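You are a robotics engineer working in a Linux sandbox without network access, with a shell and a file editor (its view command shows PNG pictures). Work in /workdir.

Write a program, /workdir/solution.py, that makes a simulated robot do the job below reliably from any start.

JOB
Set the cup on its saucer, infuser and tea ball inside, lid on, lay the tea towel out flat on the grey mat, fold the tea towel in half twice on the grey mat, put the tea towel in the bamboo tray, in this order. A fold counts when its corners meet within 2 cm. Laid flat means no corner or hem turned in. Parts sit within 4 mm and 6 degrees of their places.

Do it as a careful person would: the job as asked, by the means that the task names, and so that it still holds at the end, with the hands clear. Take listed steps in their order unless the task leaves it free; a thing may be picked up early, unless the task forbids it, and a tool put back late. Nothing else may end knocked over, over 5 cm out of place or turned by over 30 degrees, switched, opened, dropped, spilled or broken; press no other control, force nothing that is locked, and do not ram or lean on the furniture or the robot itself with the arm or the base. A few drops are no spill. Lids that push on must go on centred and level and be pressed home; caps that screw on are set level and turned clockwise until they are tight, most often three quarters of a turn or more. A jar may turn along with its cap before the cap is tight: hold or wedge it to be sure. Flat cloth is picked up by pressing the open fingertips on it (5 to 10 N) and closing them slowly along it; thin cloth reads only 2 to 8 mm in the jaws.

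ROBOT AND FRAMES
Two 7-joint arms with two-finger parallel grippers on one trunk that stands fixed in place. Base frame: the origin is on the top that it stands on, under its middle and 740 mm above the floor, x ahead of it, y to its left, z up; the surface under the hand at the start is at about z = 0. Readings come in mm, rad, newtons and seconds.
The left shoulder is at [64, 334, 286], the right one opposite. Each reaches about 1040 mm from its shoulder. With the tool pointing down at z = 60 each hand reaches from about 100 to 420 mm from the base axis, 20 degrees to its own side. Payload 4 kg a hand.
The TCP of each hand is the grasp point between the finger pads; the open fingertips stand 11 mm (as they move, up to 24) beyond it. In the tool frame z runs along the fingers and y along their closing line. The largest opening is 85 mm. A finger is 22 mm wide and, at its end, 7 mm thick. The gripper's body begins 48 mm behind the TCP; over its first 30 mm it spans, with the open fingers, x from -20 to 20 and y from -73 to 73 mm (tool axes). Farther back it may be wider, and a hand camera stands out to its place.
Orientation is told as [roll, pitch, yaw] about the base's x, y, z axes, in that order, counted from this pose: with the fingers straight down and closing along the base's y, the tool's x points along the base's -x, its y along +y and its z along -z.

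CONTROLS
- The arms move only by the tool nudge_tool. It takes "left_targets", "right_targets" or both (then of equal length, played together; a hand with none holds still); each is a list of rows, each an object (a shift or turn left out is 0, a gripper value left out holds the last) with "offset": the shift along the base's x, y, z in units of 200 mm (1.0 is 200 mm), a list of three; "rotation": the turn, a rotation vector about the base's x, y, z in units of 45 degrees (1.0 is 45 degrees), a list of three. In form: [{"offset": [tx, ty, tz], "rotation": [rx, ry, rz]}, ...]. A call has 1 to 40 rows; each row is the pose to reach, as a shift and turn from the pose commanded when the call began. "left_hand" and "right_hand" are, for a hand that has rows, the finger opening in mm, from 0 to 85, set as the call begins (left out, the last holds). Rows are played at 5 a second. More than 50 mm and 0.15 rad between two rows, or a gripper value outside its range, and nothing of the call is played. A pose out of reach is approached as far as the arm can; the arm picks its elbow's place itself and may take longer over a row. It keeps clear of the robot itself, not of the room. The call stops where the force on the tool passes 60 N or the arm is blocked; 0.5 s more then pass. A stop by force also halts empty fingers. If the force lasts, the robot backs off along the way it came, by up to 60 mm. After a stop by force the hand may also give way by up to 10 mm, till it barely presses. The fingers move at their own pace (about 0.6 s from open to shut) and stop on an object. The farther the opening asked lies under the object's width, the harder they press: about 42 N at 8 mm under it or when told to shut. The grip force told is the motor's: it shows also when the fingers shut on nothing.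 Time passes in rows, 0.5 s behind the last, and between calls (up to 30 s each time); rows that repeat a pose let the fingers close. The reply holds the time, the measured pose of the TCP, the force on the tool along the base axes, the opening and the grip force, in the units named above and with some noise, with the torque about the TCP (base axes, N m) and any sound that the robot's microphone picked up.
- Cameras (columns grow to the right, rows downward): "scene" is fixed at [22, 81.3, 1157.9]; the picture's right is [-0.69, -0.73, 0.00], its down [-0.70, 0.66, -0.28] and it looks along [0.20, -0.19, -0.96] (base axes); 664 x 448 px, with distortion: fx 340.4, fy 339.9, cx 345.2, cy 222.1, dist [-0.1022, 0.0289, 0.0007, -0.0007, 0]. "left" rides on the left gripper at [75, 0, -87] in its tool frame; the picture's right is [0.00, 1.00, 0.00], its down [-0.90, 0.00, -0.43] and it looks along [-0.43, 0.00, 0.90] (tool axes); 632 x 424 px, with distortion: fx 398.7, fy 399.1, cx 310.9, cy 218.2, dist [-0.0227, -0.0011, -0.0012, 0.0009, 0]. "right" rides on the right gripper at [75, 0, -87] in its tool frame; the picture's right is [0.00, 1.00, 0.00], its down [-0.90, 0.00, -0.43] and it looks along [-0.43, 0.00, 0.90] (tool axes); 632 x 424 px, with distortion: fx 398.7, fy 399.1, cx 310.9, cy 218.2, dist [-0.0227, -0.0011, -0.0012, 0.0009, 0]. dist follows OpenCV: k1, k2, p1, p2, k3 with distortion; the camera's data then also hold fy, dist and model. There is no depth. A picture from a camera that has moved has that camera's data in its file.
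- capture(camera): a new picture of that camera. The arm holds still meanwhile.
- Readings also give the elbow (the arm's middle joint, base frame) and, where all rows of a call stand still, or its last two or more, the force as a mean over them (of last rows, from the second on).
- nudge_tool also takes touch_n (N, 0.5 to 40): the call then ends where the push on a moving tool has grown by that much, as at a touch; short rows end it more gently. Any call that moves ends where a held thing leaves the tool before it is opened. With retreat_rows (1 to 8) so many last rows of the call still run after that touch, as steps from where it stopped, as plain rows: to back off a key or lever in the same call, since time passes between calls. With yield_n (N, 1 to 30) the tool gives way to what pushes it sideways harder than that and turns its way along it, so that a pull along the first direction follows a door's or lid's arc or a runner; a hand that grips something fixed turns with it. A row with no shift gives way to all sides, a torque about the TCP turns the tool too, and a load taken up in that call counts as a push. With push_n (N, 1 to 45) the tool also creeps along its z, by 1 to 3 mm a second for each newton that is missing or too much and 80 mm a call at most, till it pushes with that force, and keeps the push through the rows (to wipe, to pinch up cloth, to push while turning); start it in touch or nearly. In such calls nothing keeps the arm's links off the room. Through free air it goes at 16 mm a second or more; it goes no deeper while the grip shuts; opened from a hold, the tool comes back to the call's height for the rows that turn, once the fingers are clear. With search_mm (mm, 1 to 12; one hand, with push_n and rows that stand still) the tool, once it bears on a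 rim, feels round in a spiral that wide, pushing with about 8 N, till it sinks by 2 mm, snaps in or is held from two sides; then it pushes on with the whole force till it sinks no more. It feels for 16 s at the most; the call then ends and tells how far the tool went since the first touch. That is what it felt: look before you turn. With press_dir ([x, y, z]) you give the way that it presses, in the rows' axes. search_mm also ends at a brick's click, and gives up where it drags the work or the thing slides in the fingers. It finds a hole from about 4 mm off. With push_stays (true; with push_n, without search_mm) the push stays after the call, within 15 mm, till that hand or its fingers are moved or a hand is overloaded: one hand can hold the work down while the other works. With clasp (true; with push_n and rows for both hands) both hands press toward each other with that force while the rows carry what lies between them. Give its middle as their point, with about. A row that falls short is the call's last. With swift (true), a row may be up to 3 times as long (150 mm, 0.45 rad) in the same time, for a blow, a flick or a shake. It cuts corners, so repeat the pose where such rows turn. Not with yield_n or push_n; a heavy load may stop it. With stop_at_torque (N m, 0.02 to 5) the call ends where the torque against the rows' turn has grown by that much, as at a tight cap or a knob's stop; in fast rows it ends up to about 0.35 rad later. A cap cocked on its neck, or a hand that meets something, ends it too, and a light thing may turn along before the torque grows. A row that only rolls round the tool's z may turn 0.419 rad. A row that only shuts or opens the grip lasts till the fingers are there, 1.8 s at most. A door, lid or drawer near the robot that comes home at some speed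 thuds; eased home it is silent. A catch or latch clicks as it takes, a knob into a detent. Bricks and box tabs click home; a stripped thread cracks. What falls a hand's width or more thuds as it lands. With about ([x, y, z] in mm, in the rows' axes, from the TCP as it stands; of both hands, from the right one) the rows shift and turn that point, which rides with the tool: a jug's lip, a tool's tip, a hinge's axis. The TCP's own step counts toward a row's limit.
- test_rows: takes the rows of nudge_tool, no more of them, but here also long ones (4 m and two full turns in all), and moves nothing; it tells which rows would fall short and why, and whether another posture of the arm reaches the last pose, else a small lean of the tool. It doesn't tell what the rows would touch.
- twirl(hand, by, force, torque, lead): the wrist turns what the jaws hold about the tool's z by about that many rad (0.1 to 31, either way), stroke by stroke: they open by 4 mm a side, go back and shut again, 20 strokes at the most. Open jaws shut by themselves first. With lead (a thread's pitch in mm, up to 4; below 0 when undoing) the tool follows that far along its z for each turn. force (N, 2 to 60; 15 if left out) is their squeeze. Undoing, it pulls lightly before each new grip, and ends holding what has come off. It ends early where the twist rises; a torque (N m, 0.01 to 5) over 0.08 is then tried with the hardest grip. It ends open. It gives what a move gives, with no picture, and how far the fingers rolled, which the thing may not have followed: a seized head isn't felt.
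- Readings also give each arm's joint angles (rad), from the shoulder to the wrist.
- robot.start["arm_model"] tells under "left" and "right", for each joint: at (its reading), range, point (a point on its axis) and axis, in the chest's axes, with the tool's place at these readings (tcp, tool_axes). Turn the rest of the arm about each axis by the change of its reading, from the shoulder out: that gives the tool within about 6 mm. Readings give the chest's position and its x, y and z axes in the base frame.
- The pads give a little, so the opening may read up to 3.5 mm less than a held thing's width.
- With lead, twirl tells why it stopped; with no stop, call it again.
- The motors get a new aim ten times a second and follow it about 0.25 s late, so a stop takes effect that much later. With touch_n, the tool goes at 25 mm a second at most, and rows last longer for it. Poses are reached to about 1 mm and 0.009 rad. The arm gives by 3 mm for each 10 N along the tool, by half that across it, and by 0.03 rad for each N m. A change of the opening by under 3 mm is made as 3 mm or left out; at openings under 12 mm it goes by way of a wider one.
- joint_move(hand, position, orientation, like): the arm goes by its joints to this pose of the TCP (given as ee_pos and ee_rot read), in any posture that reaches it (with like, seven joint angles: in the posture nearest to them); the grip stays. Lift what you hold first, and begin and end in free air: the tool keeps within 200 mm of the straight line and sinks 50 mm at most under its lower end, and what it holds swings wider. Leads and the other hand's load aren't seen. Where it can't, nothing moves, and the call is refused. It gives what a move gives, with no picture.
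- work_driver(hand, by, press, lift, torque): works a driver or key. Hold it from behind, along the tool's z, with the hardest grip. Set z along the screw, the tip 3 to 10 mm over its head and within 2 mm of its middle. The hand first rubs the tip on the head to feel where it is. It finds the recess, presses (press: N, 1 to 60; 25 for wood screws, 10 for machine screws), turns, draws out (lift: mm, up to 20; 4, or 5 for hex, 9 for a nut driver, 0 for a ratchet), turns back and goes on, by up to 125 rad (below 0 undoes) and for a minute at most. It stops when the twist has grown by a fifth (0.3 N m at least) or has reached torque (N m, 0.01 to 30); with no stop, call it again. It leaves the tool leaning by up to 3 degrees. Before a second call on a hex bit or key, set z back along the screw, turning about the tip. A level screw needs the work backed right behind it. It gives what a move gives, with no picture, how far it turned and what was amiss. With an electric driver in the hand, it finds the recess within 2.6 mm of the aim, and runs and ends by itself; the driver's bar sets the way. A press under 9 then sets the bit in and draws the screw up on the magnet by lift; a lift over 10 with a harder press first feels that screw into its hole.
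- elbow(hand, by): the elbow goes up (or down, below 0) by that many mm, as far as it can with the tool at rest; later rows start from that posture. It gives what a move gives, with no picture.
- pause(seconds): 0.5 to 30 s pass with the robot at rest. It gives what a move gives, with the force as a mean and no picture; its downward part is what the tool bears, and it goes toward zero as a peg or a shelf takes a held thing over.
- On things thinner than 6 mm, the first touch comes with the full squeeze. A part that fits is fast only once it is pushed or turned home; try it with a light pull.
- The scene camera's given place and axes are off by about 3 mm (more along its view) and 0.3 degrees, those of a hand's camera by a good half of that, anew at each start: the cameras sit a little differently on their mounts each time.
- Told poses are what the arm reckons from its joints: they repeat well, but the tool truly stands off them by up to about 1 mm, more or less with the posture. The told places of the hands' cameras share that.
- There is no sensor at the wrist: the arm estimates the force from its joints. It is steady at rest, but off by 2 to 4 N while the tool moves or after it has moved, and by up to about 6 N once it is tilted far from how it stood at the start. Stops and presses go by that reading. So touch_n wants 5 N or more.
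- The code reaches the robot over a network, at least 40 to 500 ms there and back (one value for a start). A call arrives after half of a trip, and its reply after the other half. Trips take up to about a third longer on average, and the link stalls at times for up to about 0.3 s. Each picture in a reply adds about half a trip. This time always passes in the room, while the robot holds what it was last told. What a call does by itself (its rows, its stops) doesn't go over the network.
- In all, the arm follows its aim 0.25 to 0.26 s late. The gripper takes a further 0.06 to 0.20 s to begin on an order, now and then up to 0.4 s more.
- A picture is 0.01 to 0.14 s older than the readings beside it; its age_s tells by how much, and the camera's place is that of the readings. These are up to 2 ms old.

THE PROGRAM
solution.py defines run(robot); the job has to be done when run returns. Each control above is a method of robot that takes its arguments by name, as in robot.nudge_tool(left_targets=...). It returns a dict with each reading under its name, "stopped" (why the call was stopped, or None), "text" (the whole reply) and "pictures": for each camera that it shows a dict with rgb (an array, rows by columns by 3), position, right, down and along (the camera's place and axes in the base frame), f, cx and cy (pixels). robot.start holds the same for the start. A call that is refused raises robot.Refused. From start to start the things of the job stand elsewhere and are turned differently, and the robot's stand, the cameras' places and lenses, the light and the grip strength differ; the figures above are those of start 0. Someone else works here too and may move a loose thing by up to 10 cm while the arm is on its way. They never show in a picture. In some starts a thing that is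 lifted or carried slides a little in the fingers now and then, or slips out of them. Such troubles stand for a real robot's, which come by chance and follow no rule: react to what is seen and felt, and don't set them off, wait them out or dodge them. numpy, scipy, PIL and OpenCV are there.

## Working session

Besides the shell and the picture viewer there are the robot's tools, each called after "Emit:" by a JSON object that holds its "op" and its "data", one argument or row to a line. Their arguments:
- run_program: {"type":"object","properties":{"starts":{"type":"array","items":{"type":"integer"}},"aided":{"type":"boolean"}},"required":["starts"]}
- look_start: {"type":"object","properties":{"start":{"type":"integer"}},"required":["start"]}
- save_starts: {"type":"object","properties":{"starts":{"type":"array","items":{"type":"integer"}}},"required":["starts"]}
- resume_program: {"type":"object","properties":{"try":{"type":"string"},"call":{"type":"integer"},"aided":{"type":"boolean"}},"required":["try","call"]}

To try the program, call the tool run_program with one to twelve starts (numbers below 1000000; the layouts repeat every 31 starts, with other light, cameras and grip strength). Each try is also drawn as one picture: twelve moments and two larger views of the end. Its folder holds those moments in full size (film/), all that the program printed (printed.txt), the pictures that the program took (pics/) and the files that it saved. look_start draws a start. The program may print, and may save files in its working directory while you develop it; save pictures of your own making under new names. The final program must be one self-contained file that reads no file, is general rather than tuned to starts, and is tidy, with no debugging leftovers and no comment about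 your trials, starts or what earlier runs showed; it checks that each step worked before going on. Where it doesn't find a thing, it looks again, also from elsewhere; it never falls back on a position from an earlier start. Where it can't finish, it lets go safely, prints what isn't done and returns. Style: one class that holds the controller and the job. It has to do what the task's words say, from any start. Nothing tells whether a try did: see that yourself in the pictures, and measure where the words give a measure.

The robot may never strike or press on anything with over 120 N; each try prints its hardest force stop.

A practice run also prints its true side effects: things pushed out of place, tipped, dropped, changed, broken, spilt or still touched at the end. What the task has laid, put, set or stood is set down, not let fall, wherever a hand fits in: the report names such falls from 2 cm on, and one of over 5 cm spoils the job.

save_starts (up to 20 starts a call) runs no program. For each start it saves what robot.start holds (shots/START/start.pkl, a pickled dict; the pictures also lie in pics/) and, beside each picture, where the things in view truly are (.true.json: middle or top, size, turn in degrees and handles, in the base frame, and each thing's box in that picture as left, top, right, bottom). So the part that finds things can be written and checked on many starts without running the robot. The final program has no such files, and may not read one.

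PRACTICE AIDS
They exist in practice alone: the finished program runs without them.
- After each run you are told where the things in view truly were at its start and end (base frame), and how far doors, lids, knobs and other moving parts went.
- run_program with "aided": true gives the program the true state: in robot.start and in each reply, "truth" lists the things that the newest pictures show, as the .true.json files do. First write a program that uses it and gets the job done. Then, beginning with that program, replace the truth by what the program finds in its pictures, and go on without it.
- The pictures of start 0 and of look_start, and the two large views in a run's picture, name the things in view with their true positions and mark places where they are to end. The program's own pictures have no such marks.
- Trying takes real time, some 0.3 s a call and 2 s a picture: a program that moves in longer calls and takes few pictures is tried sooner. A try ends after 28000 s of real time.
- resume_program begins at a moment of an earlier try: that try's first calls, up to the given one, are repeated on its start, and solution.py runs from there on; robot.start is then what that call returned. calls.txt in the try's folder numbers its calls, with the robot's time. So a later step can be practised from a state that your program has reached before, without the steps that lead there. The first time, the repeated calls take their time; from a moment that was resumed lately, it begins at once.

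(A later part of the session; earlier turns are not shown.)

```bash
cd /workdir/dev; sed -n 420,566p p_cloth.py; cat harness.py; cat z1.py xlib2.py xg.py; cat mk.sh
```

```text
        The right hand slides the hems over the table's edge and stays pressed on the towel. The left hand's
        lower finger scoops them up from below and strokes them straight. Returns the left hand's key and
        where the towel's middle has come to.
        """
        middle, across, along, size = self.frame(towel)
        left = self.free_side + 25
        goal = self.site_point(left + size[0] / 2, self.edge + OVERHANG - size[1] / 2)

        def key(out, pad, opening=OPEN):
            """The lower pad at that height, with its tip that far outside the edge."""
            place = self.site_point(left + inset, self.edge + out - 13 * (opening / OPEN) ** 3, pad + opening / 2)
            return np.r_[place, swing, 90, -90]

        upright = np.r_[self.site_point(left + inset, self.edge + 40, 220), swing, 0, -90]
        self.go({"left": [self.way_up("left"), self.aimed(upright)]}, opening=OPEN)
        self.straighten("left")
        self.holding.add("left")
        self.go({"left": self.aimed_path(upright, key(60, 40), key(45, -OVERHANG - 12))}, rigid=True)
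        self.press(middle - 45 * along, self.azimuth(across) + 225, OPEN)
        slid = np.r_[(goal - 45 * self.along)[:2], self.pose("right")[2:]]
        slid[3] += self.wrapped(self.azimuth(self.across) - self.azimuth(across))
        self.go({"right": slid}, step=15, rigid=True, push_n=5)
        self.probe("slid")
        self.go({"left": self.aimed(key(-30, -OVERHANG - 12))}, step=10, rigid=True, touch_n=8)
        self.go({"left": [self.aimed(key(out, pad)) for out, pad in ((-30, -50), (0, -42), (12, -33))]}, step=6, rigid=True)
        self.probe("scooped")
        last = key(OVERHANG - depth, 1, 0)
        self.go({"left": self.aimed(key(OVERHANG - depth - 6, -3, 18))}, step=5, opening=18, rigid=True)
        self.go({"left": self.aimed(last)}, step=5, rigid=True)
        self.probe("level")
        self.grip(["left"], 0, hold=1)
        self.probe("shut")
        self.check_hold()
        return last, goal

    def draw_back(self, key, middle):
        """Slide the sheet back onto the mat, turned a little; the left fingers come upright, which takes the curl out
        of the corner they hold. Returns their key."""
        across = self.heading(self.azimuth(self.across) + SLANT)
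        along = np.cross(UP, across)
        reach = (SHORT / 2 * across + LONG / 4 * along) @ self.along
        goal = self.site_point((middle - self.site) @ self.across, self.mat_edge - 18 - reach)

        def moved(pose):
            offset = pose[:3] - middle
            return np.r_[goal + offset @ self.across * across + offset @ self.along * along + offset[2] * UP, pose[3] + SLANT, pose[4:]]

        steep = np.r_[key[:2], 9, key[3], 25, key[5]]
        self.carry({"left": self.aimed_path(key, steep)}, rigid=True)
        steep[4] = self.V["steep"]
        self.carry({"left": self.aimed(moved(steep)), "right": moved(self.pose("right"))}, step=14, rigid=True)
        return moved(steep), goal

    def fold_again(self, sheet):
        """Lay the sheet's left side on its right side.

        The left hand carries the two loose corners, the right hand the end of the first fold.
        """
        key, middle = self.draw_back(*self.take_by_faces(sheet, 22, 0, self.V["depth"]))
        sheet = self.look_at_towel("right", middle + 30 * self.across, self.azimuth(self.across) + 260, 430, 4)
        if not sheet:
            raise Trouble("the folded towel is not to be seen")
        near_left, near_right, far_right, _ = self.corners(sheet)
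        along = self.unit(far_right - near_right + np.cross(UP, near_right - near_left))
        across, middle = np.cross(along, UP), (near_left + near_right) / 2
        pinch = self.table_pose("right", near_left + 16 * across + 14 * along, self.azimuth(along) + 180, 0)
        self.approach({"right": pinch}, PINCH)
        self.holding.add("right")
        self.move({"right": self.shifted(pinch, -10 * UP)}, step=5, rigid=True, touch_n=6)
        self.move({"right": self.shifted(self.pose("right"), PINCH / 2 * across)}, step=10, opening=0, hold=1, rigid=True, push_n=8)
        self.check_hold()
        self.probe("pinched")

        def arc(start, share, height, beyond):
            """A place on the way from a point over the fold line to its mirror image."""
            radius = (middle - start[:3]) @ across
            return (start[:3] + (radius + beyond / 2) * (1 - np.cos(np.pi * share)) * across
                    + (share * (height - start[2]) + np.sin(np.pi * share) * (0.8 * radius - 10)) * UP)

        right, shares = self.pose("right"), np.linspace(0, 1, 27)[1:]
        keys = [np.r_[arc(key, share, 15, self.V["beyond"]) - 3 * np.sin(np.pi * share) * along, key[3] + 8 * share,
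                      np.interp(share, (0, 0.4), (key[4], 50)), -90 + 170 * share] for share in shares]
        self.carry({"left": [self.aimed(key) for key in keys],
                    "right": [np.r_[arc(right, share, 14, self.V["rbeyond"]), right[3:]] for share in shares]}, rigid=True)
        self.probe("over")
        self.grip(["right"], 25)
        self.holding.remove("right")
        self.move({"right": [self.shifted(self.pose("right"), ahead * across - 6 * UP) for ahead in (8, 38)]}, step=15)
        self.press(far_right - 35 * across - 90 * along, self.azimuth(across) + 200, 20)
        self.slip_off(keys[-1], 45 * along + 6 * UP)
        return self.check_fold(self.survey_towel(far_right - 75 * across - 90 * along, 400, 10), (SHORT / 2, LONG / 2))

    def slip_off(self, key, shift):
        """Open the left hand and draw its lower finger out from under the cloth, which the right hand holds down."""
        self.grip(["left"], 16)
        self.holding.clear()
        self.move({"left": self.aimed(self.shifted(key, shift))}, step=12, rigid=True)
        self.probe("slipped")
        high = self.shifted(key, shift + 90 * UP)
        self.move({"left": self.aimed_path(key, high, np.r_[self.site_point(0, 200, 220), 0, 0, 0])}, rigid=True)

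    # --------------------------------------------------- putting the towel away

    def lay_in_tray(self, stack):
        """Carry the folded towel by its hems and drape it into the bamboo tray from the far end."""
        turn = (self.tray["yaw"] - self.azimuth(self.across) + 45) % 90 - 45
        way = self.heading(self.azimuth(self.across) + turn)
        key, _ = self.take_by_faces(stack, self.frame(stack)[3][0] / 2, 10, 28)
        self.move({"right": self.retire("right")})
        keys = [np.r_[self.tray["centre"] + ahead * way + height * UP, key[3] + 90 + turn, lean, -90]
                for ahead, height, lean in ((0, 215, 80), (82, 205, 80), (78, 160, 80), (10, 90, 58), (-62, 22, 35))]
        lifted = self.shifted(key, 60 * UP - 20 * self.along), self.shifted(key, 215 * UP - 50 * self.along)
        self.carry({"left": self.aimed_path(key, *lifted, *keys[:2])}, step=25, hold=3, rigid=True)
        self.probe("hung")
        self.carry({"left": self.aimed_path(*keys[1:])}, step=16, rigid=True)
        self.probe("draped")
        self.press(self.tray["centre"] + 15 * way, self.azimuth(way) + 180, 60)
        self.slip_off(keys[-1], 30 * UP - 28 * way)
        stack = self.look_at_towel("right", self.tray["centre"], self.azimuth(way) + 180, 370, 14)
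        if self.outside(self.tray, self.check_fold(stack, (LONG / 2, SHORT / 2))["outline"]).max() > -4:
            raise Trouble("the towel lies on the tray's rim")

    # -------------------------------------------------------------------- the job

    def put_towel_away(self):
        """Spread and fold the towel and put it in the tray; after a mishap it is spread out anew."""
        self.plan_site()
        for _ in range(5):
            towel = self.spread_towel(self.search_towel())
            try:
                return self.lay_in_tray(self.fold_again(self.fold_once(towel)))
            except Trouble as trouble:
                self.note(trouble)
                self.put_down_towel()
        raise Trouble("the towel does not come out neatly folded")

    def run(self):
        jobs = ["put the tea set together", "lay out, fold and put away the towel"]
        try:
            self.survey_table()
            self.assemble()
            jobs.pop(0)
            self.put_towel_away()
        except (Trouble, self.robot.Refused) as trouble:
            print(f"Not done: {'; '.join(jobs)} ({trouble}).")
            self.put_down_towel()
        self.move({hand: self.retire(hand) for hand in HANDS})


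import time, os, pickle, traceback
np.set_printoptions(suppress=True, precision=1, linewidth=200)
_LOG = open('log.txt', 'w')
def log(*a): print(*a, file=_LOG, flush=True)
_Q = np.sqrt(.5)
def UV(p): return np.array([_Q*(p[0]-p[1]), _Q*(p[0]+p[1]), p[2]])
def WW(u, v, z=0): return np.array([_Q*(u+v), _Q*(v-u), z])
class Dev(TeaService):
    def __init__(s, robot):
        s.n = 0; s.tr = robot.start.get('truth'); s.k = 0; s.things = {}; s.T0=time.time()
        s.note_truth(robot.start)
        super().__init__(robot)
        if 'left_ee_pos' not in s.state: s.command('pause', seconds=.5)
    def note_truth(s, r):
        for x in r.get('truth') or []: s.things[x['name']] = x
    def command(s, name, **k):
        t = time.time(); r = super().command(name, **k); s.n += 1; s.note_truth(r)
        if name == 'capture':
            x = s.things.get('tea towel')
            log(f'#{s.n} cap', k['camera'], *([[UV(c).round().astype(int).tolist() for c in x['own_corners']], x['lies_open'], x['top_z']] if x and r.get('truth') else []))
        else:
            ex = [l[:90] for l in r['text'].split('\n') if not l.startswith(('left', 'right', 'chest', 'time'))]
            hs = [h for h in HANDS if h+'_targets' in k or k.get('hand') == h]
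            if name in ('joint_move', 'elbow'): ex.append(r[k['hand']+'_joint angles'])
            log(f"#{s.n} t={r.get('time_s')}", name if name!='nudge_tool' else '', *[f"{h[0].upper()}{UV(s.pose(h))} tw{s.twist(h,s.pose(h)):.0f} {s.pose(h)[4:].round()} w{s.width(h)} F{np.array(r[h+'_wrist_force']).round().astype(int)}" +(f" E{UV(r['right_elbow']).round()}" if h=='right' else '') for h in hs], *ex)
        return r
    def move(s, *a, **k):
        r = super().move(*a, **k)
        if r == 'fell short': log('   FELL SHORT', {h: UV(np.atleast_2d(p)[-1]) for h, p in a[0].items()}, {h: s.state[h+'_joint angles'] for h in a[0]})
        return r
    def see_towel(s, picture, around, *a, **k):
        t = super().see_towel(picture, around, *a, **k); s.k += 1
        if t:
            im, seen, org = s.top_view(picture, "rgb", [t['centre'][0], t['centre'][1], 2], 270)
            im = im[:, :, ::-1].copy(); im[~seen] //= 2
            px = lambda p: tuple((p-org)[:2].round().astype(int).tolist())
            x = s.things.get('tea towel'); cs = np.array(x['own_corners']) if x else np.zeros((0, 3))
            for c in cs: cv2.circle(im, px(c), 6, (0, 0, 255), 1)
            im = im[::-1].copy()
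            for tip in t['tips']:
                q = px(tip['point']); q = (q[0], im.shape[0]-1-q[1]); cv2.circle(im, q, 2, (0, 255, 0), -1)
                if tip['odds'] > -1.2: cv2.putText(im, f"{tip['odds']:.1f}", q, 0, .6, (0, 255, 255), 2)
            cv2.imwrite(f'v{s.k:02d}_{s.n}.png', im)
            pickle.dump(dict(picture={k: v for k, v in picture.items() if k != 'tones'}, around=around, cs=cs, open=x and x['lies_open']), open(f'v{s.k:02d}_{s.n}.pkl', 'wb'))
            log('   seen', s.k, 'whole', t['whole'], 'area %.3f' % (t['area']/LONG/SHORT), [(UV(p['point'])[:2].round().astype(int).tolist(), round(float(p['score']), 2)) for p in t['tips'] if p['score'] > .35])
        return t
    def truth_site(s):
        T = {x['name']: x for x in pickle.load(open('/workdir/dev/truths.pkl', 'rb'))[int(os.getcwd().split('start')[-1]) % 31]}
        s.across = s.heading(-45); s.along = s.heading(45)
        s.mat = s.block(T['grey mat']['top'], 135, (430, 270), 0, 0)
        s.tray = s.block(T['bamboo tray']['centre'], T['bamboo tray']['yaw'], (120, 120), 18, 28)
        c = np.mean([T[n]['centre'] for n in ('tall tea cup', 'tea ball')], 0); sa = np.array(T['wooden saucer']['centre'])
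        lo = max(UV(sa)[0]+52, UV(c)[0]+115); hi = UV(s.tray['centre'])[0]-124
        s.site = WW((lo+hi)/2, UV(s.mat['centre'])[1]+270-196); log('site', UV(s.site))
        s.tea_tray = s.block(c, T['tall tea cup']['yaw'], (100, 100), 10, 14); s.feet = {'saucer': sa*[1,1,0], 'lid': np.r_[sa[:2], 79]}
        s.mat_edge = (s.mat['centre']-s.site)@s.along+270; s.edge = s.mat_edge+21; s.free_side = (s.tea_tray['centre']-s.site)@s.across+110
        import json; s.grey = s.grey or {}
    def check_fold(s, t, w):
        import sys; who = sys._getframe(1).f_code.co_name
        if t: f = s.frame(t); log('   fold size', f[3], 'fill %.3f' % (t['area']/f[3].prod()), 'at', UV(f[0]), 'az %.1f' % s.azimuth(f[1]))
        x = s.things.get('tea towel')
        if x and s.tr and t:
            c = np.array(x['own_corners'])[getattr(s, 'roles', [0,1,2,3])]; e = np.linalg.norm(c[:, None]-c[None], axis=-1)
            if who == 'fold_once': d = np.array([c[0]-c[1], c[3]-c[2]])@np.array([f[1], f[2], UP]).T; m = max(e[0, 1], e[2, 3])
            else: B = [-f[1], -f[2]] if who == 'fold_again' else [-f[2], f[1]]; d = (c-c.mean(0)*[1,1,0])@np.array(B+[UP]).T; m = e.max()
            log('   TRUE', who, 'spread', round(m), d.T.round().astype(int).tolist(), x['lies_open'], x['top_z'])
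        return super().check_fold(t, w)
    def lies_flat(s, t):
        r = super().lies_flat(t); x = s.things.get('tea towel')
        if s.state['time_s'] > getattr(s, 'LIMIT', 1e9) and not r: raise Trouble('time')
        if t['area'] > .85*LONG*SHORT:
            f = s.frame(t); c = s.corners(t); true = ''
            if x and s.tr:
                cs = np.array(x['own_corners']); k = [np.argmin(s.gap(cs, p)) for p in c]; s.roles = [k[i] for i in (3, 0, 1, 2)]
                true = ' '.join('%d/%d' % ((p-cs[i])@s.unit(p-f[0]), cs[i][2]) for p, i in zip(c, k))
            log('   FLAT?', r, x and x['lies_open'], s.gap(c, np.roll(c, -1, 0)).round(), UV(f[0]-s.site)[:2].round(), 'az %.0f' % s.azimuth(f[1]), 'gaps', s.gap(c[:, None], t['outline']).min(1).round(), true)
        return r
    def see_part(s, picture, name, near, reach, loose=False):
        N = {'saucer':'wooden saucer','cup':'tall tea cup','infuser':'tea infuser','ball':'tea ball','lid':'tea cup lid'}
        r = super().see_part(picture, name, near, reach, loose); x = s.things.get(N[name])
        log('   see', name, reach, 'at', r[0], 'tilt %.1f match %.2f' % r[1:], 'err', x and r[0]-np.r_[x['centre'][:2], x['centre'][2]-PARTS[name]['height']/2], x and x['tilt'])
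        return r
    def plan_site(s):
        super().plan_site(); log('site', UV(s.site), 'az %.1f' % s.azimuth(s.across), 'mat', UV(s.mat['centre']), 'tray', UV(s.tray['centre']), s.tray['yaw'])
    V = dict(steep=12, depth=22, beyond=0, rbeyond=0); PROBE = False
    def probe(s, what):
        if s.PROBE:
            s.capture('right' if what in ('draped',) and 0 else 'left'); x = s.things['tea towel']; print(what, s.n, s.width('left'), UV(s.pose('left')).round(), [UV(c).round().astype(int).tolist() for c in np.array(x['own_corners'])[getattr(s, 'roles', [0,1,2,3])]])
    def note(s, t): log('!! trouble', t)
def traced(*names):
    for n in names:
        def wrap(f, n=n):
            def g(s, *a, **k):
                log('>>', n, *[x for x in a if isinstance(x, (str, int, float))]); r = f(s, *a, **k)
                if isinstance(r, (bool, float, np.floating, np.bool_)): log('<<', n, r)
                return r
            return g
        if hasattr(Dev, n): setattr(Dev, n, wrap(getattr(Dev, n)))
def run(robot):
    s = Dev(robot)
    try: experiment(s)
    except Exception: log(traceback.format_exc()); print('EXC', traceback.format_exc()[-300:])
    log('real', round(time.time()-s.T0))
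traced('find_parts','pick_up','set_down','put_back','check_stack','line_up','drag_by_corner','stretch_and_lay','pinch','pull_taut','lay_for_next_corner','lay_by_hem','search_towel','fold_once','fold_again','turn_to_tray','draw_into_tray','second_corner','best_hem_hold','take_open_hem','catch_flap')
def experiment(s):
    n=int(os.getcwd().split('start')[-1])
    s.V=dict(s.V,**[dict(dz=17,deep=27),dict(dz=22,deep=22)][n%2]); log('>> variant',s.V['dz'])
    s.LIMIT=520; s.run(); log('DONE',s.state['time_s'])
def cs(s):
    s.capture('scene'); x=s.things['tea towel']; return [UV(c).round().astype(int).tolist() for c in x['own_corners']],x['lies_open'],x['top_z']
def variant(options):
    f='/workdir/dev/counter'; n=int(open(f).read()); open(f,'w').write(str(n+1)); v=options[n%len(options)]; print('variant',v); return v
def close(s,hand,p,yaw,d=260,pitch=-10):
    o=OTHER[hand]
    s.move({o:s.retire(o)})
    s.move({hand:[s.raised(hand,120),s.view_pose(hand,p,yaw,d,pitch)]},opening=85); s.capture(hand)

def spread3(s):
    c=np.array(s.things['tea towel']['own_corners']); d=s.gap(c[:,None],c[None]); e=np.linalg.norm(c[:,None]-c[None],axis=-1)
    return 'spread %.0f 3d %.0f'%(d[d<150].max(),e[d<150].max()),[UV(p).round().astype(int).tolist() for p in c]
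def greys(s):
    s.truth_site(); s.grey={k:np.array([0.02,-0.05,4.8],np.float32) for k in ('left','right','scene')}
def experiment(s):
    greys(s); s.V=dict(s.V,**variant([dict()])); s.PROBE=True
    t=s.see_towel(s.capture('left'),s.site_point(0,85),6)
    t=s.fold_again(t); print(s.n,spread3(s),s.frame(t)[3])
    s.lay_in_tray(t); print(s.n,spread3(s))
cd /workdir/dev; cat p_head.py p_geom.py p_see.py p_tea.py p_clothvis.py p_cloth.py $(ls p_more*.py 2>/dev/null) harness.py site_truth.py $1 > ../solution.py; python3 -m py_compile ../solution.py; date
```

```bash
cd /workdir/dev; cat p_clothvis.py p_see.py p_tea.py; cat brief.py
```

```text
    # ---------------------------------------------------------- seeing the towel

    def see_towel(self, picture, around, height=2.0):
        """Outline and corners of the towel in a picture, or None."""
        image, seen, origin = self.top_view(picture, "rgb", [around[0], around[1], height], 400)
        image = cv2.GaussianBlur(image.astype(np.float32), (0, 0), 0.8)
        hue = (np.log((image[..., 2] + 10) / (image[..., 0] + 10)) - picture["grey"] @ [-1, 1, 0]) * seen
        if (hue > 0.5).sum() < 400:
            return None
        blue = np.clip((hue - np.median(hue[hue > 0.5]) + 0.5) / 0.4, 0, 1) * seen
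        mask = cv2.morphologyEx((blue > 0.35).astype(np.uint8), cv2.MORPH_OPEN, np.ones((3, 3)))
        mask = cv2.morphologyEx(mask, cv2.MORPH_CLOSE, cv2.getStructuringElement(cv2.MORPH_ELLIPSE, (15, 15)))
        ring = max(cv2.findContours(mask, cv2.RETR_EXTERNAL, cv2.CHAIN_APPROX_NONE)[0], key=cv2.contourArea)
        area = cv2.contourArea(ring, True)
        if abs(area) < 600:
            return None
        ring = ring[::int(np.sign(area)), 0].astype(float)
        ring = np.r_[ring, ring[:1]]
        walked = np.r_[0, np.cumsum(np.linalg.norm(np.diff(ring, axis=0), axis=1))]
        ring = np.stack([np.interp(np.arange(walked[-1]), walked, ring[:, k]) for k in (0, 1)], 1)
        clear = self.sample(cv2.erode(seen.astype(np.uint8), np.ones((9, 9))), ring[None])[0] > 0
        towel = {"outline": np.c_[ring + origin[:2], np.zeros(len(ring))], "area": abs(area), "whole": clear.all(),
                 "blue": blue, "origin": origin}
        towel["centre"] = towel["outline"].mean(0)
        towel["tips"] = [self.describe_tip(towel, index) for index in self.tip_indices(towel["outline"]) if clear[index]]
        return towel

    def frame(self, towel):
        """The least rectangle round the towel: middle, axes (across and along the site) and size along them."""
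        middle, size, turn = cv2.minAreaRect(towel["outline"][:, :2].astype(np.float32))
        quarters = round((self.azimuth(self.across) - turn) / 90)
        across = self.heading(turn + 90 * quarters)
        return np.r_[middle, 0.0], across, np.cross(UP, across), np.roll(size, quarters)

    def corners(self, towel):
        """Where the middle parts of the towel's four sides would meet, anticlockwise from the near left."""
        middle, across, along, size = self.frame(towel)
        points = np.stack([(towel["outline"] - middle) @ axis for axis in (across, along)], 1)
        lines = []
        for axis, side in ((0, -1), (1, -1), (0, 1), (1, 1)):
            part = points[(side * points[:, axis] > 0) & (np.abs(points[:, 1 - axis]) < 0.36 * size[1 - axis])]
            slope, offset = np.polyfit(part[:, 1 - axis], part[:, axis], 1)
            lines.append([*np.roll([1, -slope], axis), -offset])
        meets = np.cross(lines, np.roll(lines, -1, 0))
        return middle + meets[:, :2] / meets[:, 2:] @ [across, along]

    def between_stripes(self, towel, point, along, pitch, inward):
        """The place midway between two stripes that is nearest to a point of the towel's border."""
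        steps = np.linspace(-1, 1, 80, endpoint=False) * pitch
        places = point - towel["origin"] + steps[:, None, None] * along + np.arange(5, 18)[:, None] * inward
        wave = self.sample(towel["blue"], places).mean(1) @ np.exp(2j * np.pi * steps / pitch)
        return point + np.angle(wave) / (2 * np.pi) * pitch * along

    def tip_indices(self, outline):
        """Where an anticlockwise outline, one point a mm, comes to a point."""
        ahead, behind = np.roll(outline, -20, 0) - outline, np.roll(outline, 20, 0) - outline
        angle = np.degrees(np.arctan2(self.cross(ahead, behind), (ahead * behind).sum(1))) % 360
        sharpest = np.min([np.roll(angle, k) for k in range(-10, 11)], 0)
        return np.flatnonzero((angle < 145) & (angle == sharpest))

    def describe_tip(self, towel, index):
        """A point of the outline, with a score for how well the stripes there fit a corner of the towel.

        "odds" are the log odds that it is a corner, from that score, its sharpness and how far it stands out.
        """
        outline = towel["outline"]
        sides = [self.unit(outline[(index + 20 * way) % len(outline)] - outline[index]) for way in (1, -1)]
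        tip = {"index": index, "point": outline[index], "sides": sides, "score": 0.0}
        bluntness = max(np.degrees(np.arccos(sides[0] @ sides[1])) - 92, 0)
        a, b = np.meshgrid(np.arange(2.0, 46), np.arange(2.0, 42))
        stripes = np.maximum(np.clip(4.0 - np.abs(a + 0.5 - STRIPE * LONG), 0, 2),
                             np.clip(3.6 - np.abs(b + 0.5 - STRIPE * SHORT), 0, 2))
        for span in (22, 42):
            hems = []
            for way in (1, -1):
                points = outline[(index + way * np.arange(4, span)) % len(outline)]
                middle = points.mean(0)
                along = np.linalg.svd(points - middle, full_matrices=False)[2][0]
                hems.append((middle, along * np.sign(along @ (middle - outline[index])),
                             np.abs(self.cross(points - middle, along)).max()))
            (first, ahead, bow), (second, behind, other_bow) = hems
            if self.cross(ahead, behind) < 0.88 or max(bow, other_bow) > 2.5:
                continue
            point = first + ahead * self.cross(second - first, behind) / self.cross(ahead, behind)
            if self.gap(point, outline[index]) > 6:
                continue
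            for long, short in ((ahead, behind), (behind, ahead)):
                places = point - towel["origin"] + a[..., None] * long + b[..., None] * short
                white = 1 - self.sample(towel["blue"], places)
                score = np.corrcoef(white.ravel(), stripes.ravel())[0, 1] if white.std() > 0.01 else 0.0
                if score > tip["score"]:
                    tip.update(point=point, sides=[ahead, behind], score=score)
        tip["odds"] = (8 * max(tip["score"] - 0.45, 0) - 0.05 * bluntness
                       + 0.009 * self.gap(tip["point"], towel["centre"]) - 1)
        return tip

    # --------------------------------------------------------------- seeing things

    def likeness(self, tones, hue):
        """How well tones fit a hue, however deep or pale it shows, from 0 to 1."""
        depth = np.hypot(*hue)
        if depth == 0:
            return np.exp(-(tones[..., :2] ** 2).sum(-1) / 0.11 ** 2)
        along, aside = tones[..., :2] @ hue / depth, self.cross(tones, np.array(hue)) / depth
        return np.clip(2 * along / depth - 0.3, 0, 1) * np.exp(-(aside / 0.11) ** 2)

    def find_rectangle(self, pictures, likeness, size, top):
        """The block of that size whose border best fits a likeness of tones, or None."""
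        scale, band, votes = 2.5, 12, 0.0
        for picture in pictures:
            tones, seen, origin = self.top_view(picture, "tones", WORK + top * UP, 720, scale)
            votes = votes + seen * (likeness(tones) - 0.5)
        votes = np.clip(votes, -0.5, 0.5).astype(np.float32)
        reach = int((np.hypot(*size) / 2 + band) / scale)
        x, y = np.meshgrid(*[np.arange(-reach, reach + 1) * scale] * 2)

        def match(yaw):
            beyond = self.outside(self.block([0, 0], yaw, np.array(size) / 2, 14, top), np.stack([x, y, 0 * x], -1))
            kernel = -np.clip(beyond / scale, -1, 1) * (np.abs(beyond) < band)
            _, score, _, place = cv2.minMaxLoc(cv2.filter2D(votes, -1, 2 * kernel / np.abs(kernel).sum(),
                                                            borderType=cv2.BORDER_CONSTANT))
            return score, yaw, place

        yaw = max(map(match, range(0, 90 if size[0] == size[1] else 180, 5)))[1]
        score, yaw, place = max(map(match, yaw + np.arange(-3, 3.1, 0.5)))
        return self.block(origin[:2] + scale * np.array(place), yaw, np.array(size) / 2, 14, top) if score > 0.3 else None

    def find_tray(self, pictures):
        return self.find_rectangle(pictures, lambda tones: self.likeness(tones, BAMBOO), (240, 240), 28)

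    def outline_match(self, picture, part, places, blur):
        """How well a part's outlines show in the picture, for each place [x, y, z of its top, tilt].

        The tilt, in radians, is about the picture's right; blur is how far off an edge may be, in mm.
        """
        ways = np.array([self.heading(angle) for angle in np.arange(0, 360, 7.5)])
        middle, points, normals = places[:, :3].mean(0), [], []
        for radius, height, rounding in part["edges"]:
            ring = radius * ways + (height - part["height"]) * UP
            normal = np.cross(np.cross(UP, ways), picture["position"] - middle - ring)
            normal /= np.linalg.norm(normal, axis=1, keepdims=True)
            points.append(ring + rounding * normal)
            normals.append(np.sign(rounding) * normal)
        points, normals = np.concatenate(points), np.concatenate(normals)
        points = places[:, None, :3] + points + places[:, 3, None, None] * np.cross(picture["right"], points)
        inner, outer = (self.sample(picture["tones"], self.project(picture, points + side * blur * normals))
                        for side in (-1, 1))
        step = (inner - outer) @ np.r_[2 * self.unit(np.array(part["hue"])), part["bright"]]
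        seen = self.sample(picture["seen"], self.project(picture, points))
        return (seen * self.likeness(inner, part["hue"]) * np.tanh(np.maximum(step, 0) / 0.4)).mean(1)

    def see_part(self, picture, name, near, reach, loose=False):
        """Where a part of the tea set shows within reach of a place of its foot: (foot, tilt, match).

        Only a loose part, one in the fingers, may be tilted.
        """
        part = PARTS[name]
        x, y = (axis.ravel() for axis in np.meshgrid(*[np.arange(-reach, reach + 1, 2 + reach / 150)] * 2))
        places = np.r_[near + part["height"] * UP, 0] + np.c_[x, y, 0 * x, 0 * x]
        chunks = np.array_split(places, 1 + len(places) // 2000)
        best = places[np.argmax(np.concatenate([self.outline_match(picture, part, chunk, 2.2) for chunk in chunks]))]
        ray = best[:3] - picture["position"]
        pixel = np.linalg.norm(ray) / picture["f"]
        places = best + self.random.normal(size=(500, 4)) * [1.5, 1.5, 1.5, 0.04 * loose]
        places[:, :3] += self.random.normal(size=(500, 1)) * 4 * self.unit(ray)
        for blur in np.geomspace(2.0, 1.2 * pixel, 9):
            match = self.outline_match(picture, part, places, blur)
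            elite = places[np.argsort(match)[-50:]]
            best = elite.mean(0)
            places = best + self.random.normal(size=(300, 50)) @ (elite - best) * 1.15 / np.sqrt(50)
        turned = np.cross(picture["right"], UP) * best[3]
        return best[:3] - part["height"] * (UP + turned), np.degrees(best[3]), match.max()

    def on_stack(self, name):
        return name in self.feet and self.feet[name][2] > TRAY_FLOOR

    def spot_part(self, picture, name, near, reach, least):
        """The foot of a standing part, if it shows at least that well. A part on the stack keeps its height."""
        foot, _, match = self.see_part(picture, name, near, reach)
        if match < least:
            return None
        floor = near[2] if self.on_stack(name) else TRAY_FLOOR * (self.outside(self.tea_tray, foot) < 0)
        ray = foot + PARTS[name]["edges"][0][1] * UP - picture["position"]
        return foot + ray * (floor - foot[2]) / ray[2]

    # ---------------------------------------------------------- finding the things

    def survey_table(self):
        """Look over the table, from other places if need be, for the mat and the two trays."""
        pictures = []
        for shift in ELSEWHERE:
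            pictures += [self.look(hand, point + shift, *view) for hand, point, *view in VIEWS]
            self.mat = self.find_rectangle(pictures, lambda tones: self.likeness(tones, GREY), (860, 540), 0)
            self.tea_tray = self.find_rectangle(pictures, lambda tones: np.clip(-0.6 - 2 * tones[..., 2], 0, 1), (200, 200), 14)
            self.tray = self.find_tray(pictures)
            if self.mat and self.tea_tray and self.tray:
                return
        raise Trouble("the mat and the trays are not all to be seen")

    def find_parts(self):
        """Find the saucer and the parts that are not on it yet, looking round the tea tray for as long as one is missing."""
        missing = [name for name in PARTS if not self.on_stack(name)]
        for shift in (*ELSEWHERE, [200, -200, 0]):
            middle = self.tea_tray["centre"] + [-40, -70, 0] + shift
            picture = self.look("left", middle, 165, 440)
            for name in missing[:]:
                least = 0.2 if name == "saucer" else 0.4
                foot = self.spot_part(picture, name, middle + TRAY_FLOOR * UP, 270, least)
                if foot is not None:
                    self.note_place(name, foot)
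                    missing.remove(name)
            if not missing:
                return
        raise Trouble(f"the {missing[0]} is not to be seen standing")

    def note_place(self, name, foot):
        """Keep where a part stands; the saucer and what is stacked on it move together."""
        stack = ["saucer", *filter(self.on_stack, ORDER)]
        if name in stack and name in self.feet:
            shift = (foot - self.feet[name]) * [1, 1, 0]
            self.feet.update({other: self.feet[other] + shift for other in stack})
        else:
            self.feet[name] = foot

    def plan_site(self):
        """Choose where the towel is to lie: at the mat's far edge, midway between the tea set and the bamboo tray."""
        self.across = self.heading(self.mat["yaw"])
        self.across *= np.sign(self.across @ (self.tray["centre"] - self.tea_tray["centre"]))
        self.along = np.cross(UP, self.across)
        far = self.mat["centre"] + (self.mat["half"][1] - LONG / 2 - 16) * self.along
        x, y = np.meshgrid(*[np.linspace(-1, 1, 25)] * 2)
        cloth = far + np.c_[x.ravel(), y.ravel()] * [SHORT / 2, LONG / 2] @ [self.across, self.along]
        shift = max(range(-200, 201, 4), key=lambda shift: min(
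            self.outside(thing, cloth + shift * self.across).min() for thing in self.obstacles()))
        self.site = far + shift * self.across

    # ------------------------------------------------------------------ the tea set

    def grasp_pose(self, name):
        """The left hand's pose on a part, as upright as reach allows and clear of all else there and at the saucer."""
        part, others, choices = PARTS[name], self.obstacles(name), []
        height, width = part["grip"]
        for yaw, pitch in product(range(120, 226, 15), range(10, 31, 2)):
            lift = (height + 11 * np.sin(np.radians(pitch))) * UP
            poses = [self.make_pose("left", foot + lift, yaw, pitch) for foot in (self.feet[name], self.seat(name))]
            room = min(self.clearance(poses[0], width + 20, [thing for thing in others if thing is not self.tea_tray]),
                       self.clearance(poses[1], width + 20, self.fixtures), 12)
            if all(self.in_reach("left", pose) and self.twist("left", pose) < 320 for pose in poses):
                choices.append((pitch + abs(yaw - 165) / 10 - 2 * room, poses[0]))
        if not choices:
            raise Trouble(f"the {name} is out of reach")
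        return min(choices, key=lambda choice: choice[0])[1]

    def seat(self, name):
        """Where a part's foot belongs."""
        base, height, _ = PARTS[name]["seat"]
        return self.feet[base] + height * UP

    def way_over(self, goal, name, hang):
        """Waypoints that keep the left hand, and a part whose foot hangs that far under it, low but clear."""
        start, others = self.pose("left"), self.obstacles(name)
        path = np.linspace(start, goal, 3 + int(self.gap(start, goal) / 25))
        berth = min(150, *np.hypot(*path[[0, -1], :2].T))
        path[:, :2] *= np.maximum(berth / np.hypot(*path[:, :2].T), 1)[:, None]
        for pose in path:
            under = [thing["top"] for thing in others[len(self.fixtures):]
                     if self.outside(thing, pose[:3]) < PARTS[name]["radius"] + 55]
            pose[2] = max(under, default=0) + hang + 12
        path[-1] = goal
        path[:-1, 2] = np.maximum(path[:-1, 2], path[1:, 2])
        return [self.raised("left", path[0, 2]), *path[1:]]

    def pick_up(self, name):
        """Grip a part, after a last look from just above it. Returns its foot's place from the fingertips."""
        part = PARTS[name]
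        height, width = part["grip"]
        for _ in range(4):
            grasp, expected = self.grasp_pose(name), self.feet[name]
            hover = self.shifted(grasp, (part["height"] + 28 - height) * UP)
            travel = max(145, hover[2]) * UP
            self.go({"left": [self.raised("left", travel[2]), self.shifted(hover, travel - hover[2] * UP), hover]},
                    opening=width + 20)
            foot = self.spot_part(self.capture("left"), name, expected, 30, 0.25)
            if foot is None:
                del self.feet[name]
                self.find_parts()
                continue
            self.feet[name] = foot
            if self.gap(foot, expected) > 10:
                continue
            grasp, hover = (self.shifted(pose, foot - expected) for pose in (grasp, hover))
            self.go({"left": self.shifted(hover, -15 * UP)}, rigid=True)
            self.move({"left": grasp}, step=8, rigid=True, touch_n=6)
            if self.pose("left")[2] < grasp[2] + 3:
                self.grip(["left"], 0, hold=1)
                if abs(self.width("left") - width) < 4.5:
                    self.holding.add("left")
                    return foot - self.pose("left")[:3]
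            self.release(name)
        raise Trouble(f"the {name} cannot be gripped")

    def release(self, name):
        self.grip(["left"], PARTS[name]["grip"][1] + 18)
        self.holding.discard("left")
        self.move({"left": self.shifted(self.pose("left"), 45 * UP)})

    def line_up(self, name, offset):
        """See the held part and its base in one picture; returns the hand's pose that seats it, and the new offset."""
        base, height, _ = PARTS[name]["seat"]
        if abs(self.width("left") - PARTS[name]["grip"][1]) > 5:
            raise Trouble(f"the {name} slipped out")
        picture, pose = self.capture("left"), self.pose("left")
        target, _, match = self.see_part(picture, base, self.feet[base], 25)
        if match < 0.1:
            raise Trouble(f"the {base} is not where it was")
        foot, tilt, match = self.see_part(picture, name, pose[:3] + offset, 10, name in ("cup", "infuser"))
        if match < 0.12:
            raise Trouble(f"the {name} sits badly in the fingers")
        self.note_place(base, np.r_[target[:2], self.feet[base][2]])
        offset = Rotation.from_rotvec(-tilt * picture["right"], degrees=True).apply(foot - pose[:3])
        return np.r_[target + height * UP - offset, pose[3], pose[4] + tilt, pose[5]], offset

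    def set_down(self, name, offset):
        """Carry the held part over its base and lower it until it is felt to sit."""
        base, height, slack = PARTS[name]["seat"]
        rise = PARTS[base]["height"] - height
        seated = np.r_[self.seat(name) - offset, self.pose("left")[3:]]
        self.go({"left": self.way_over(self.shifted(seated, (rise + 26) * UP), name, -offset[2])}, step=28, rigid=True)
        for _ in range(3):
            seated, offset = self.line_up(name, offset)
            aim = self.shifted(seated, 0.8 * self.heading(seated[3]))
            self.go({"left": [self.shifted(aim, (rise + above) * UP) for above in (20, 7)]}, step=15, rigid=True)
            if slack is None:
                # The fingers do not fit into the infuser: they stop at its rim.
                self.move({"left": self.shifted(aim, (rise - PARTS[name]["grip"][0]) * UP)}, step=4, rigid=True, touch_n=5)
                return self.release(name)
            self.move({"left": self.shifted(aim, -5 * UP)}, step=4, rigid=True, touch_n=5)
            if self.pose("left")[2] < seated[2] + slack:
                return self.release(name)
            self.go({"left": self.shifted(self.pose("left"), (seated[2] + rise + 26 - self.pose("left")[2]) * UP)},
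                    step=10, rigid=True)
        raise Trouble(f"the {name} does not go onto the {base}")

    def put_back(self, name, offset):
        """Stand a part that is still in the fingers where it was picked up."""
        if self.width("left") > PARTS[name]["grip"][1] - 8:
            back = np.r_[self.feet[name] - offset, self.pose("left")[3:]]
            self.move({"left": self.way_over(self.shifted(back, 20 * UP), name, -offset[2])}, step=28)
            self.move({"left": self.shifted(back, -6 * UP)}, step=4, touch_n=5)
        self.release(name)

    def check_stack(self):
        """Look from above at the stack, and strike off the parts at its top that are not in their places.

        One that stands there askew is taken up from there again; one that is gone is looked for.
        """
        picture = self.look("left", self.feet["saucer"] * [1, 1, 0] + 70 * UP, 165, 240)
        saucer = self.spot_part(picture, "saucer", self.feet["saucer"], 110, 0.15)
        if saucer is not None:
            self.note_place("saucer", saucer)
        while self.stacked:
            name = self.stacked[-1]
            seat, play = self.seat(name), 15 if name == "ball" else 3.5
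            foot, _, match = self.see_part(picture, name, seat, 25)
            if match > (0.5 if name == "lid" else 0.25) and abs(foot[2] - seat[2]) < play + 7:
                ray = foot + PARTS[name]["edges"][0][1] * UP - picture["position"]
                self.feet[name] = foot + ray * (seat[2] - foot[2]) / ray[2]
                if self.gap(foot, seat) > play:
                    self.note(f"the {self.stacked.pop()} sits askew")
                break
            self.note(f"the {self.stacked.pop()} is not in its place")
            del self.feet[name]
        if saucer is None or len(self.feet) < len(PARTS):
            self.find_parts()

    def assemble(self):
        """Stack the parts in their order; one that does not go in is put back and gripped anew."""
        self.find_parts()
        for _ in range(3 * len(ORDER)):
            name = ORDER[len(self.stacked)]
            offset = self.pick_up(name)
            try:
                self.set_down(name, offset)
                self.feet[name] = self.seat(name)
                self.stacked.append(name)
            except Trouble as trouble:
                self.note(trouble)
                self.put_back(name, offset)
            self.check_stack()
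            if len(self.stacked) == len(ORDER):
                return
        raise Trouble(f"the {ORDER[len(self.stacked)]} does not stay in its place")
import sys,glob,re
for d in sorted(glob.glob(f'/workdir/runs/{sys.argv[1]}*'),key=lambda d:int(d.split('start')[-1])):
    out=[]
    go=False
    for l in open(d+'/log.txt'):
        l=l.rstrip(); go|=l.startswith('site')
        m=re.match(r'#(\d+) cap (left|right) \[\[.*\]\] ([\d.]+)',l)
        if m:
            if go: out.append(f'#{m[1]}:{float(m[3])*100:.0f}')
        elif l.startswith('>> '):
            w=l.split(); k={'drag_by_corner':'DRAG','lay_by_diagonal':'diag','smooth_out':'smooth','fold_once':'FOLD1','fold_again':'FOLD2','turn_to_tray':'TURN','draw_into_tray':'TRAY','search_towel':'search'}.get(w[1])
            if w[1]=='lay_by_hem': k=('S' if float(w[2])<300 else 'L')+w[2][:3]
            if w[1]=='take_open_hem': k='far' if w[2]=='1' else 'near'
            if w[1]=='catch_flap': k='catch'+w[2][0].upper()
            if w[1]=='variant': k='('+w[2]+')'
            if w[1]=='lay_for_next_corner': k=('D' if float(w[2])>360 else 'L')+w[2][:3]
            if k: out.append(k)
        elif l.startswith('!!'): out.append(l.replace('trouble ','')[:60])
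        elif 'FELL SHORT' in l: out.append('SHORT!')
        elif 'leant' in l or 'passed' in l or 'blocked' in l: out.append('HIT!'+l.split()[0])
        elif 'FLAT? True' in l: out.append('OK')
        elif '   TRUE' in l: out.append('spread='+l.split()[3])
        elif l.startswith(('real','DONE','Traceback')): out.append(l[:12])
    print(d.split('start')[-1]+':',' '.join(out))
```

```bash
cd /workdir/dev; ls old old/101; awk '/def fold_once/,/# -+ the job/' old/101/p_cloth.py | sed -n 22,175p; cat ik.py | head -60
```

```text
old:
055
056
057
065
066
082
088
096
101
harness.py
p_cloth.py
p_clothvis.py
p_geom.py
p_head.py

old/101:
harness.py
p_cloth.py
p_clothvis.py
p_geom.py
p_head.py
p_see.py
p_tea.py
    def fold_again(self, sheet):
        """Lift the folded sheet by its middle and lay the two halves down together.

        The right hand pinches the closed side and raises an arch, in which the left hand takes both layers.
        """
        _, across, along, _ = self.frame(sheet)
        spine, yaw = self.edge_middle(sheet, -along) - 2.5 * across, self.azimuth(along) + 180
        right = self.table_pose("right", spine + 8 * along, yaw, -10)
        left = self.shifted(self.table_pose("left", spine + self.V["far"] * along, yaw, 20), self.V["dz"] * UP)
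        self.pinch({"right": right})
        self.carry({"right": self.shifted(right, self.V["lift"] * UP)}, step=20)
        self.probe("arch")
        self.go({"left": [self.shifted(left, 130 * UP + 70 * along), self.shifted(left, 55 * UP + 20 * along), left]}, opening=75)
        self.holding.add("left")
        self.probe("open")
        self.grip(["left"], 0, hold=1)
        self.probe("shut")
        near = (spine - self.site) @ self.along + 8
        D, APART = self.V["deep"], self.V["apart"]

        def course(*places):
            """The left hand holds the cloth 41 mm deeper: below the right one at first, behind it at last."""
            return {"left": [np.r_[self.site_point(ahead + D * laid, near + APART, height - D * (1 - laid)), left[3], 12, roll]
                             for ahead, height, laid, roll in places],
                    "right": [np.r_[self.site_point(ahead, near, height), right[3], -10, roll]
                              for ahead, height, laid, roll in places]}

        self.carry(course(((spine - self.site) @ self.across, 160, 0, 0), (130, 158, 0, 18)), step=30, hold=3)
        self.probe("hang")
        self.carry(course((100, 118, 0, 18), (30, 105, 0, 25), (-40, 65, 0.5, 35), (-100, 20, 1, 35), (-115, 11, 1, 35)), step=20)
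        self.let_go(HANDS, 20)
        return self.check_fold(self.survey_towel(self.site_point(-40, near + 90), 400, 10), (SHORT / 2, LONG / 2))

    # --------------------------------------------------- putting the towel away

    def tray_way(self):
        """The direction from the site squarely into the bamboo tray."""
        return self.heading(self.azimuth(self.across) + (self.tray["yaw"] - self.azimuth(self.across) + 45) % 90 - 45)

    def turn_to_tray(self, stack):
        """Press the open fingertips on the folded towel and slide it round, until its first fold faces the tray."""
        middle, across, _, _ = self.frame(stack)
        pose = self.table_pose("right", middle, self.azimuth(across) + 180, 0)
        self.tray = self.find_tray([self.look("right", self.tray["centre"], pose[3] + 45, 480)]) or self.tray
        goal = self.tray["centre"] - 255 * self.tray_way()
        self.go({"right": [self.shifted(pose, 150 * UP), self.shifted(pose, 5 * UP)]})
        self.move({"right": self.shifted(pose, -25 * UP)}, step=5, rigid=True, touch_n=5)
        turned = self.pose("right") + [0, 0, 0, self.wrapped(self.azimuth(self.tray_way()) - self.azimuth(across)) + 90, 0, 0]
        self.go({"right": np.r_[goal[:2], turned[2:]]}, step=15, rigid=True, push_n=5)
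        return self.check_fold(self.look_at_towel("right", goal, turned[3], 380, 10), (LONG / 2, SHORT / 2))

    def draw_into_tray(self, stack):
        """Pinch all layers at the first fold and draw the towel low over the rim, so that they stay together."""
        _, across, along, _ = self.frame(stack)
        way = self.tray_way()
        point = self.edge_middle(stack, across) - 24 * across - 15 * along
        self.pinch({"right": self.table_pose("right", point, self.azimuth(across) - 90, 0)}, WIDE)
        middle = self.tray["centre"] - 15 * np.cross(UP, way)
        self.carry({"right": [self.make_pose("right", middle + ahead * way + height * UP, self.azimuth(way) - 90)
                              for ahead, height in ((-175, 35), (-150, 50), (-70, 50), (-10, 32), (65, 16))]}, step=15)
        self.move({"right": self.shifted(self.pose("right"), -15 * UP)}, step=4, rigid=True, touch_n=5)
        for opening in (25, 45, WIDE):
            self.grip(["right"], opening, hold=1, push_n=5)
        self.let_go(["right"], WIDE)
        stack = self.look_at_towel("right", self.tray["centre"], self.azimuth(way) - 90, 370, 14)
        if self.outside(self.tray, self.check_fold(stack, (LONG / 2, SHORT / 2))["outline"]).max() > -4:
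            raise Trouble("the towel lies on the tray's rim")

    # -------------------------------------------------------------------- the job
import pickle, numpy as np
from scipy.spatial.transform import Rotation as R
from scipy.optimize import least_squares
np.set_printoptions(suppress=True,precision=0,linewidth=200)
M=pickle.load(open('/workdir/shots/1/start.pkl','rb'))['arm_model']
Q=.5**.5
def UV(p): return np.stack([Q*(p[...,0]-p[...,1]),Q*(p[...,0]+p[...,1]),p[...,2]],-1)
def WW(u,v,z=0): return np.array([Q*(u+v),Q*(v-u),z])
def fk(h,q):
    m=M[h]; Rm=np.eye(3); t=np.zeros(3); pts=[]
    for p,ax,at,a in zip(m['point'],m['axis'],m['at'],q):
        p=Rm@np.array(p)+t; ax=Rm@np.array(ax); pts.append(p)
        r=R.from_rotvec(ax*(a-at)).as_matrix(); Rm=r@Rm; t=r@(t-p)+p
    pts.append(Rm@np.array(m['tcp'])+t)
    return np.array(pts)+[0,0,285.9], Rm@np.diag([-1.,1,-1])@np.eye(3) if h=='left' else Rm@np.array(m['tool_axes']).T
def axes(p): return (R.from_euler('z',p[3],degrees=True)*R.from_rotvec([p[5],-p[4],0],degrees=True)).as_matrix()@np.diag([-1.,1,-1])
def P(u,v,z,az,lean,rel):
    "az: uv azimuth of the fingers; rel: yaw-az"
    return np.r_[WW(u,v,z),az-45+rel,lean*np.cos(np.radians(rel)),-lean*np.sin(np.radians(rel))]
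def ik(h,p,q0=None):
    A=axes(p); tcp=p[:3]-24*A[:,2]; s=1 if h=='right' else -1
    if q0 is None:
        w=p[:3]-334*A[:,2]-[60,-330*s,286]; b=np.arctan2(w[1],w[0]); q0=np.array([s*b,.45,0,1.35,0,1.35,s*np.radians((p[3]-np.degrees(b))%360-180)])
    def f(q):
        pts,B=fk(h,q); return np.r_[(pts[-1]-tcp)/100,R.from_matrix(B@A.T).as_rotvec(),.003*q[2]]
    r=least_squares(f,q0); return r.x,np.abs(r.fun[:6]).max()
def show(h,ps):
    q=None
    for p in ps:
        q,e=ik(h,p,q); pts=UV(fk(h,q)[0]); print(np.degrees(q),'err %.2f'%e,'elbow',pts[3],'wrist',pts[5])
if __name__=='__main__':
    for name,ps in {
     'L>R cam opp':[P(240,360,0,-110,65,90),P(380,290,130,-90,55,180),P(520,285,10,-70,45,270)],
     'L>R cam under':[P(240,360,0,-110,65,-90),P(380,290,130,-90,55,0),P(520,285,10,-70,45,90)],
     'R>L cam opp':[P(520,360,0,-60,65,-90),P(380,290,130,-90,55,-180),P(240,285,10,-120,45,-270)],
     'R>L cam under':[P(520,360,0,-60,65,90),P(380,290,130,-90,55,0),P(240,285,10,-120,45,-90)]}.items():
        print(name); show('left',ps)
    for name,ps in {
     'side cam opp':[P(430,365,0,180,60,90),P(430,230,130,180,55,180),P(430,90,10,180,45,270)],
     'side cam under':[P(430,365,0,180,60,-90),P(430,230,130,180,55,0),P(430,90,10,180,45,90)],
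     'side from left':[P(450,365,0,0,60,-90),P(450,365,0,0,60,90)][:1],
     'side from left2':[P(450,365,0,0,60,90)]}.items():
        print(name); show('right',ps)
```

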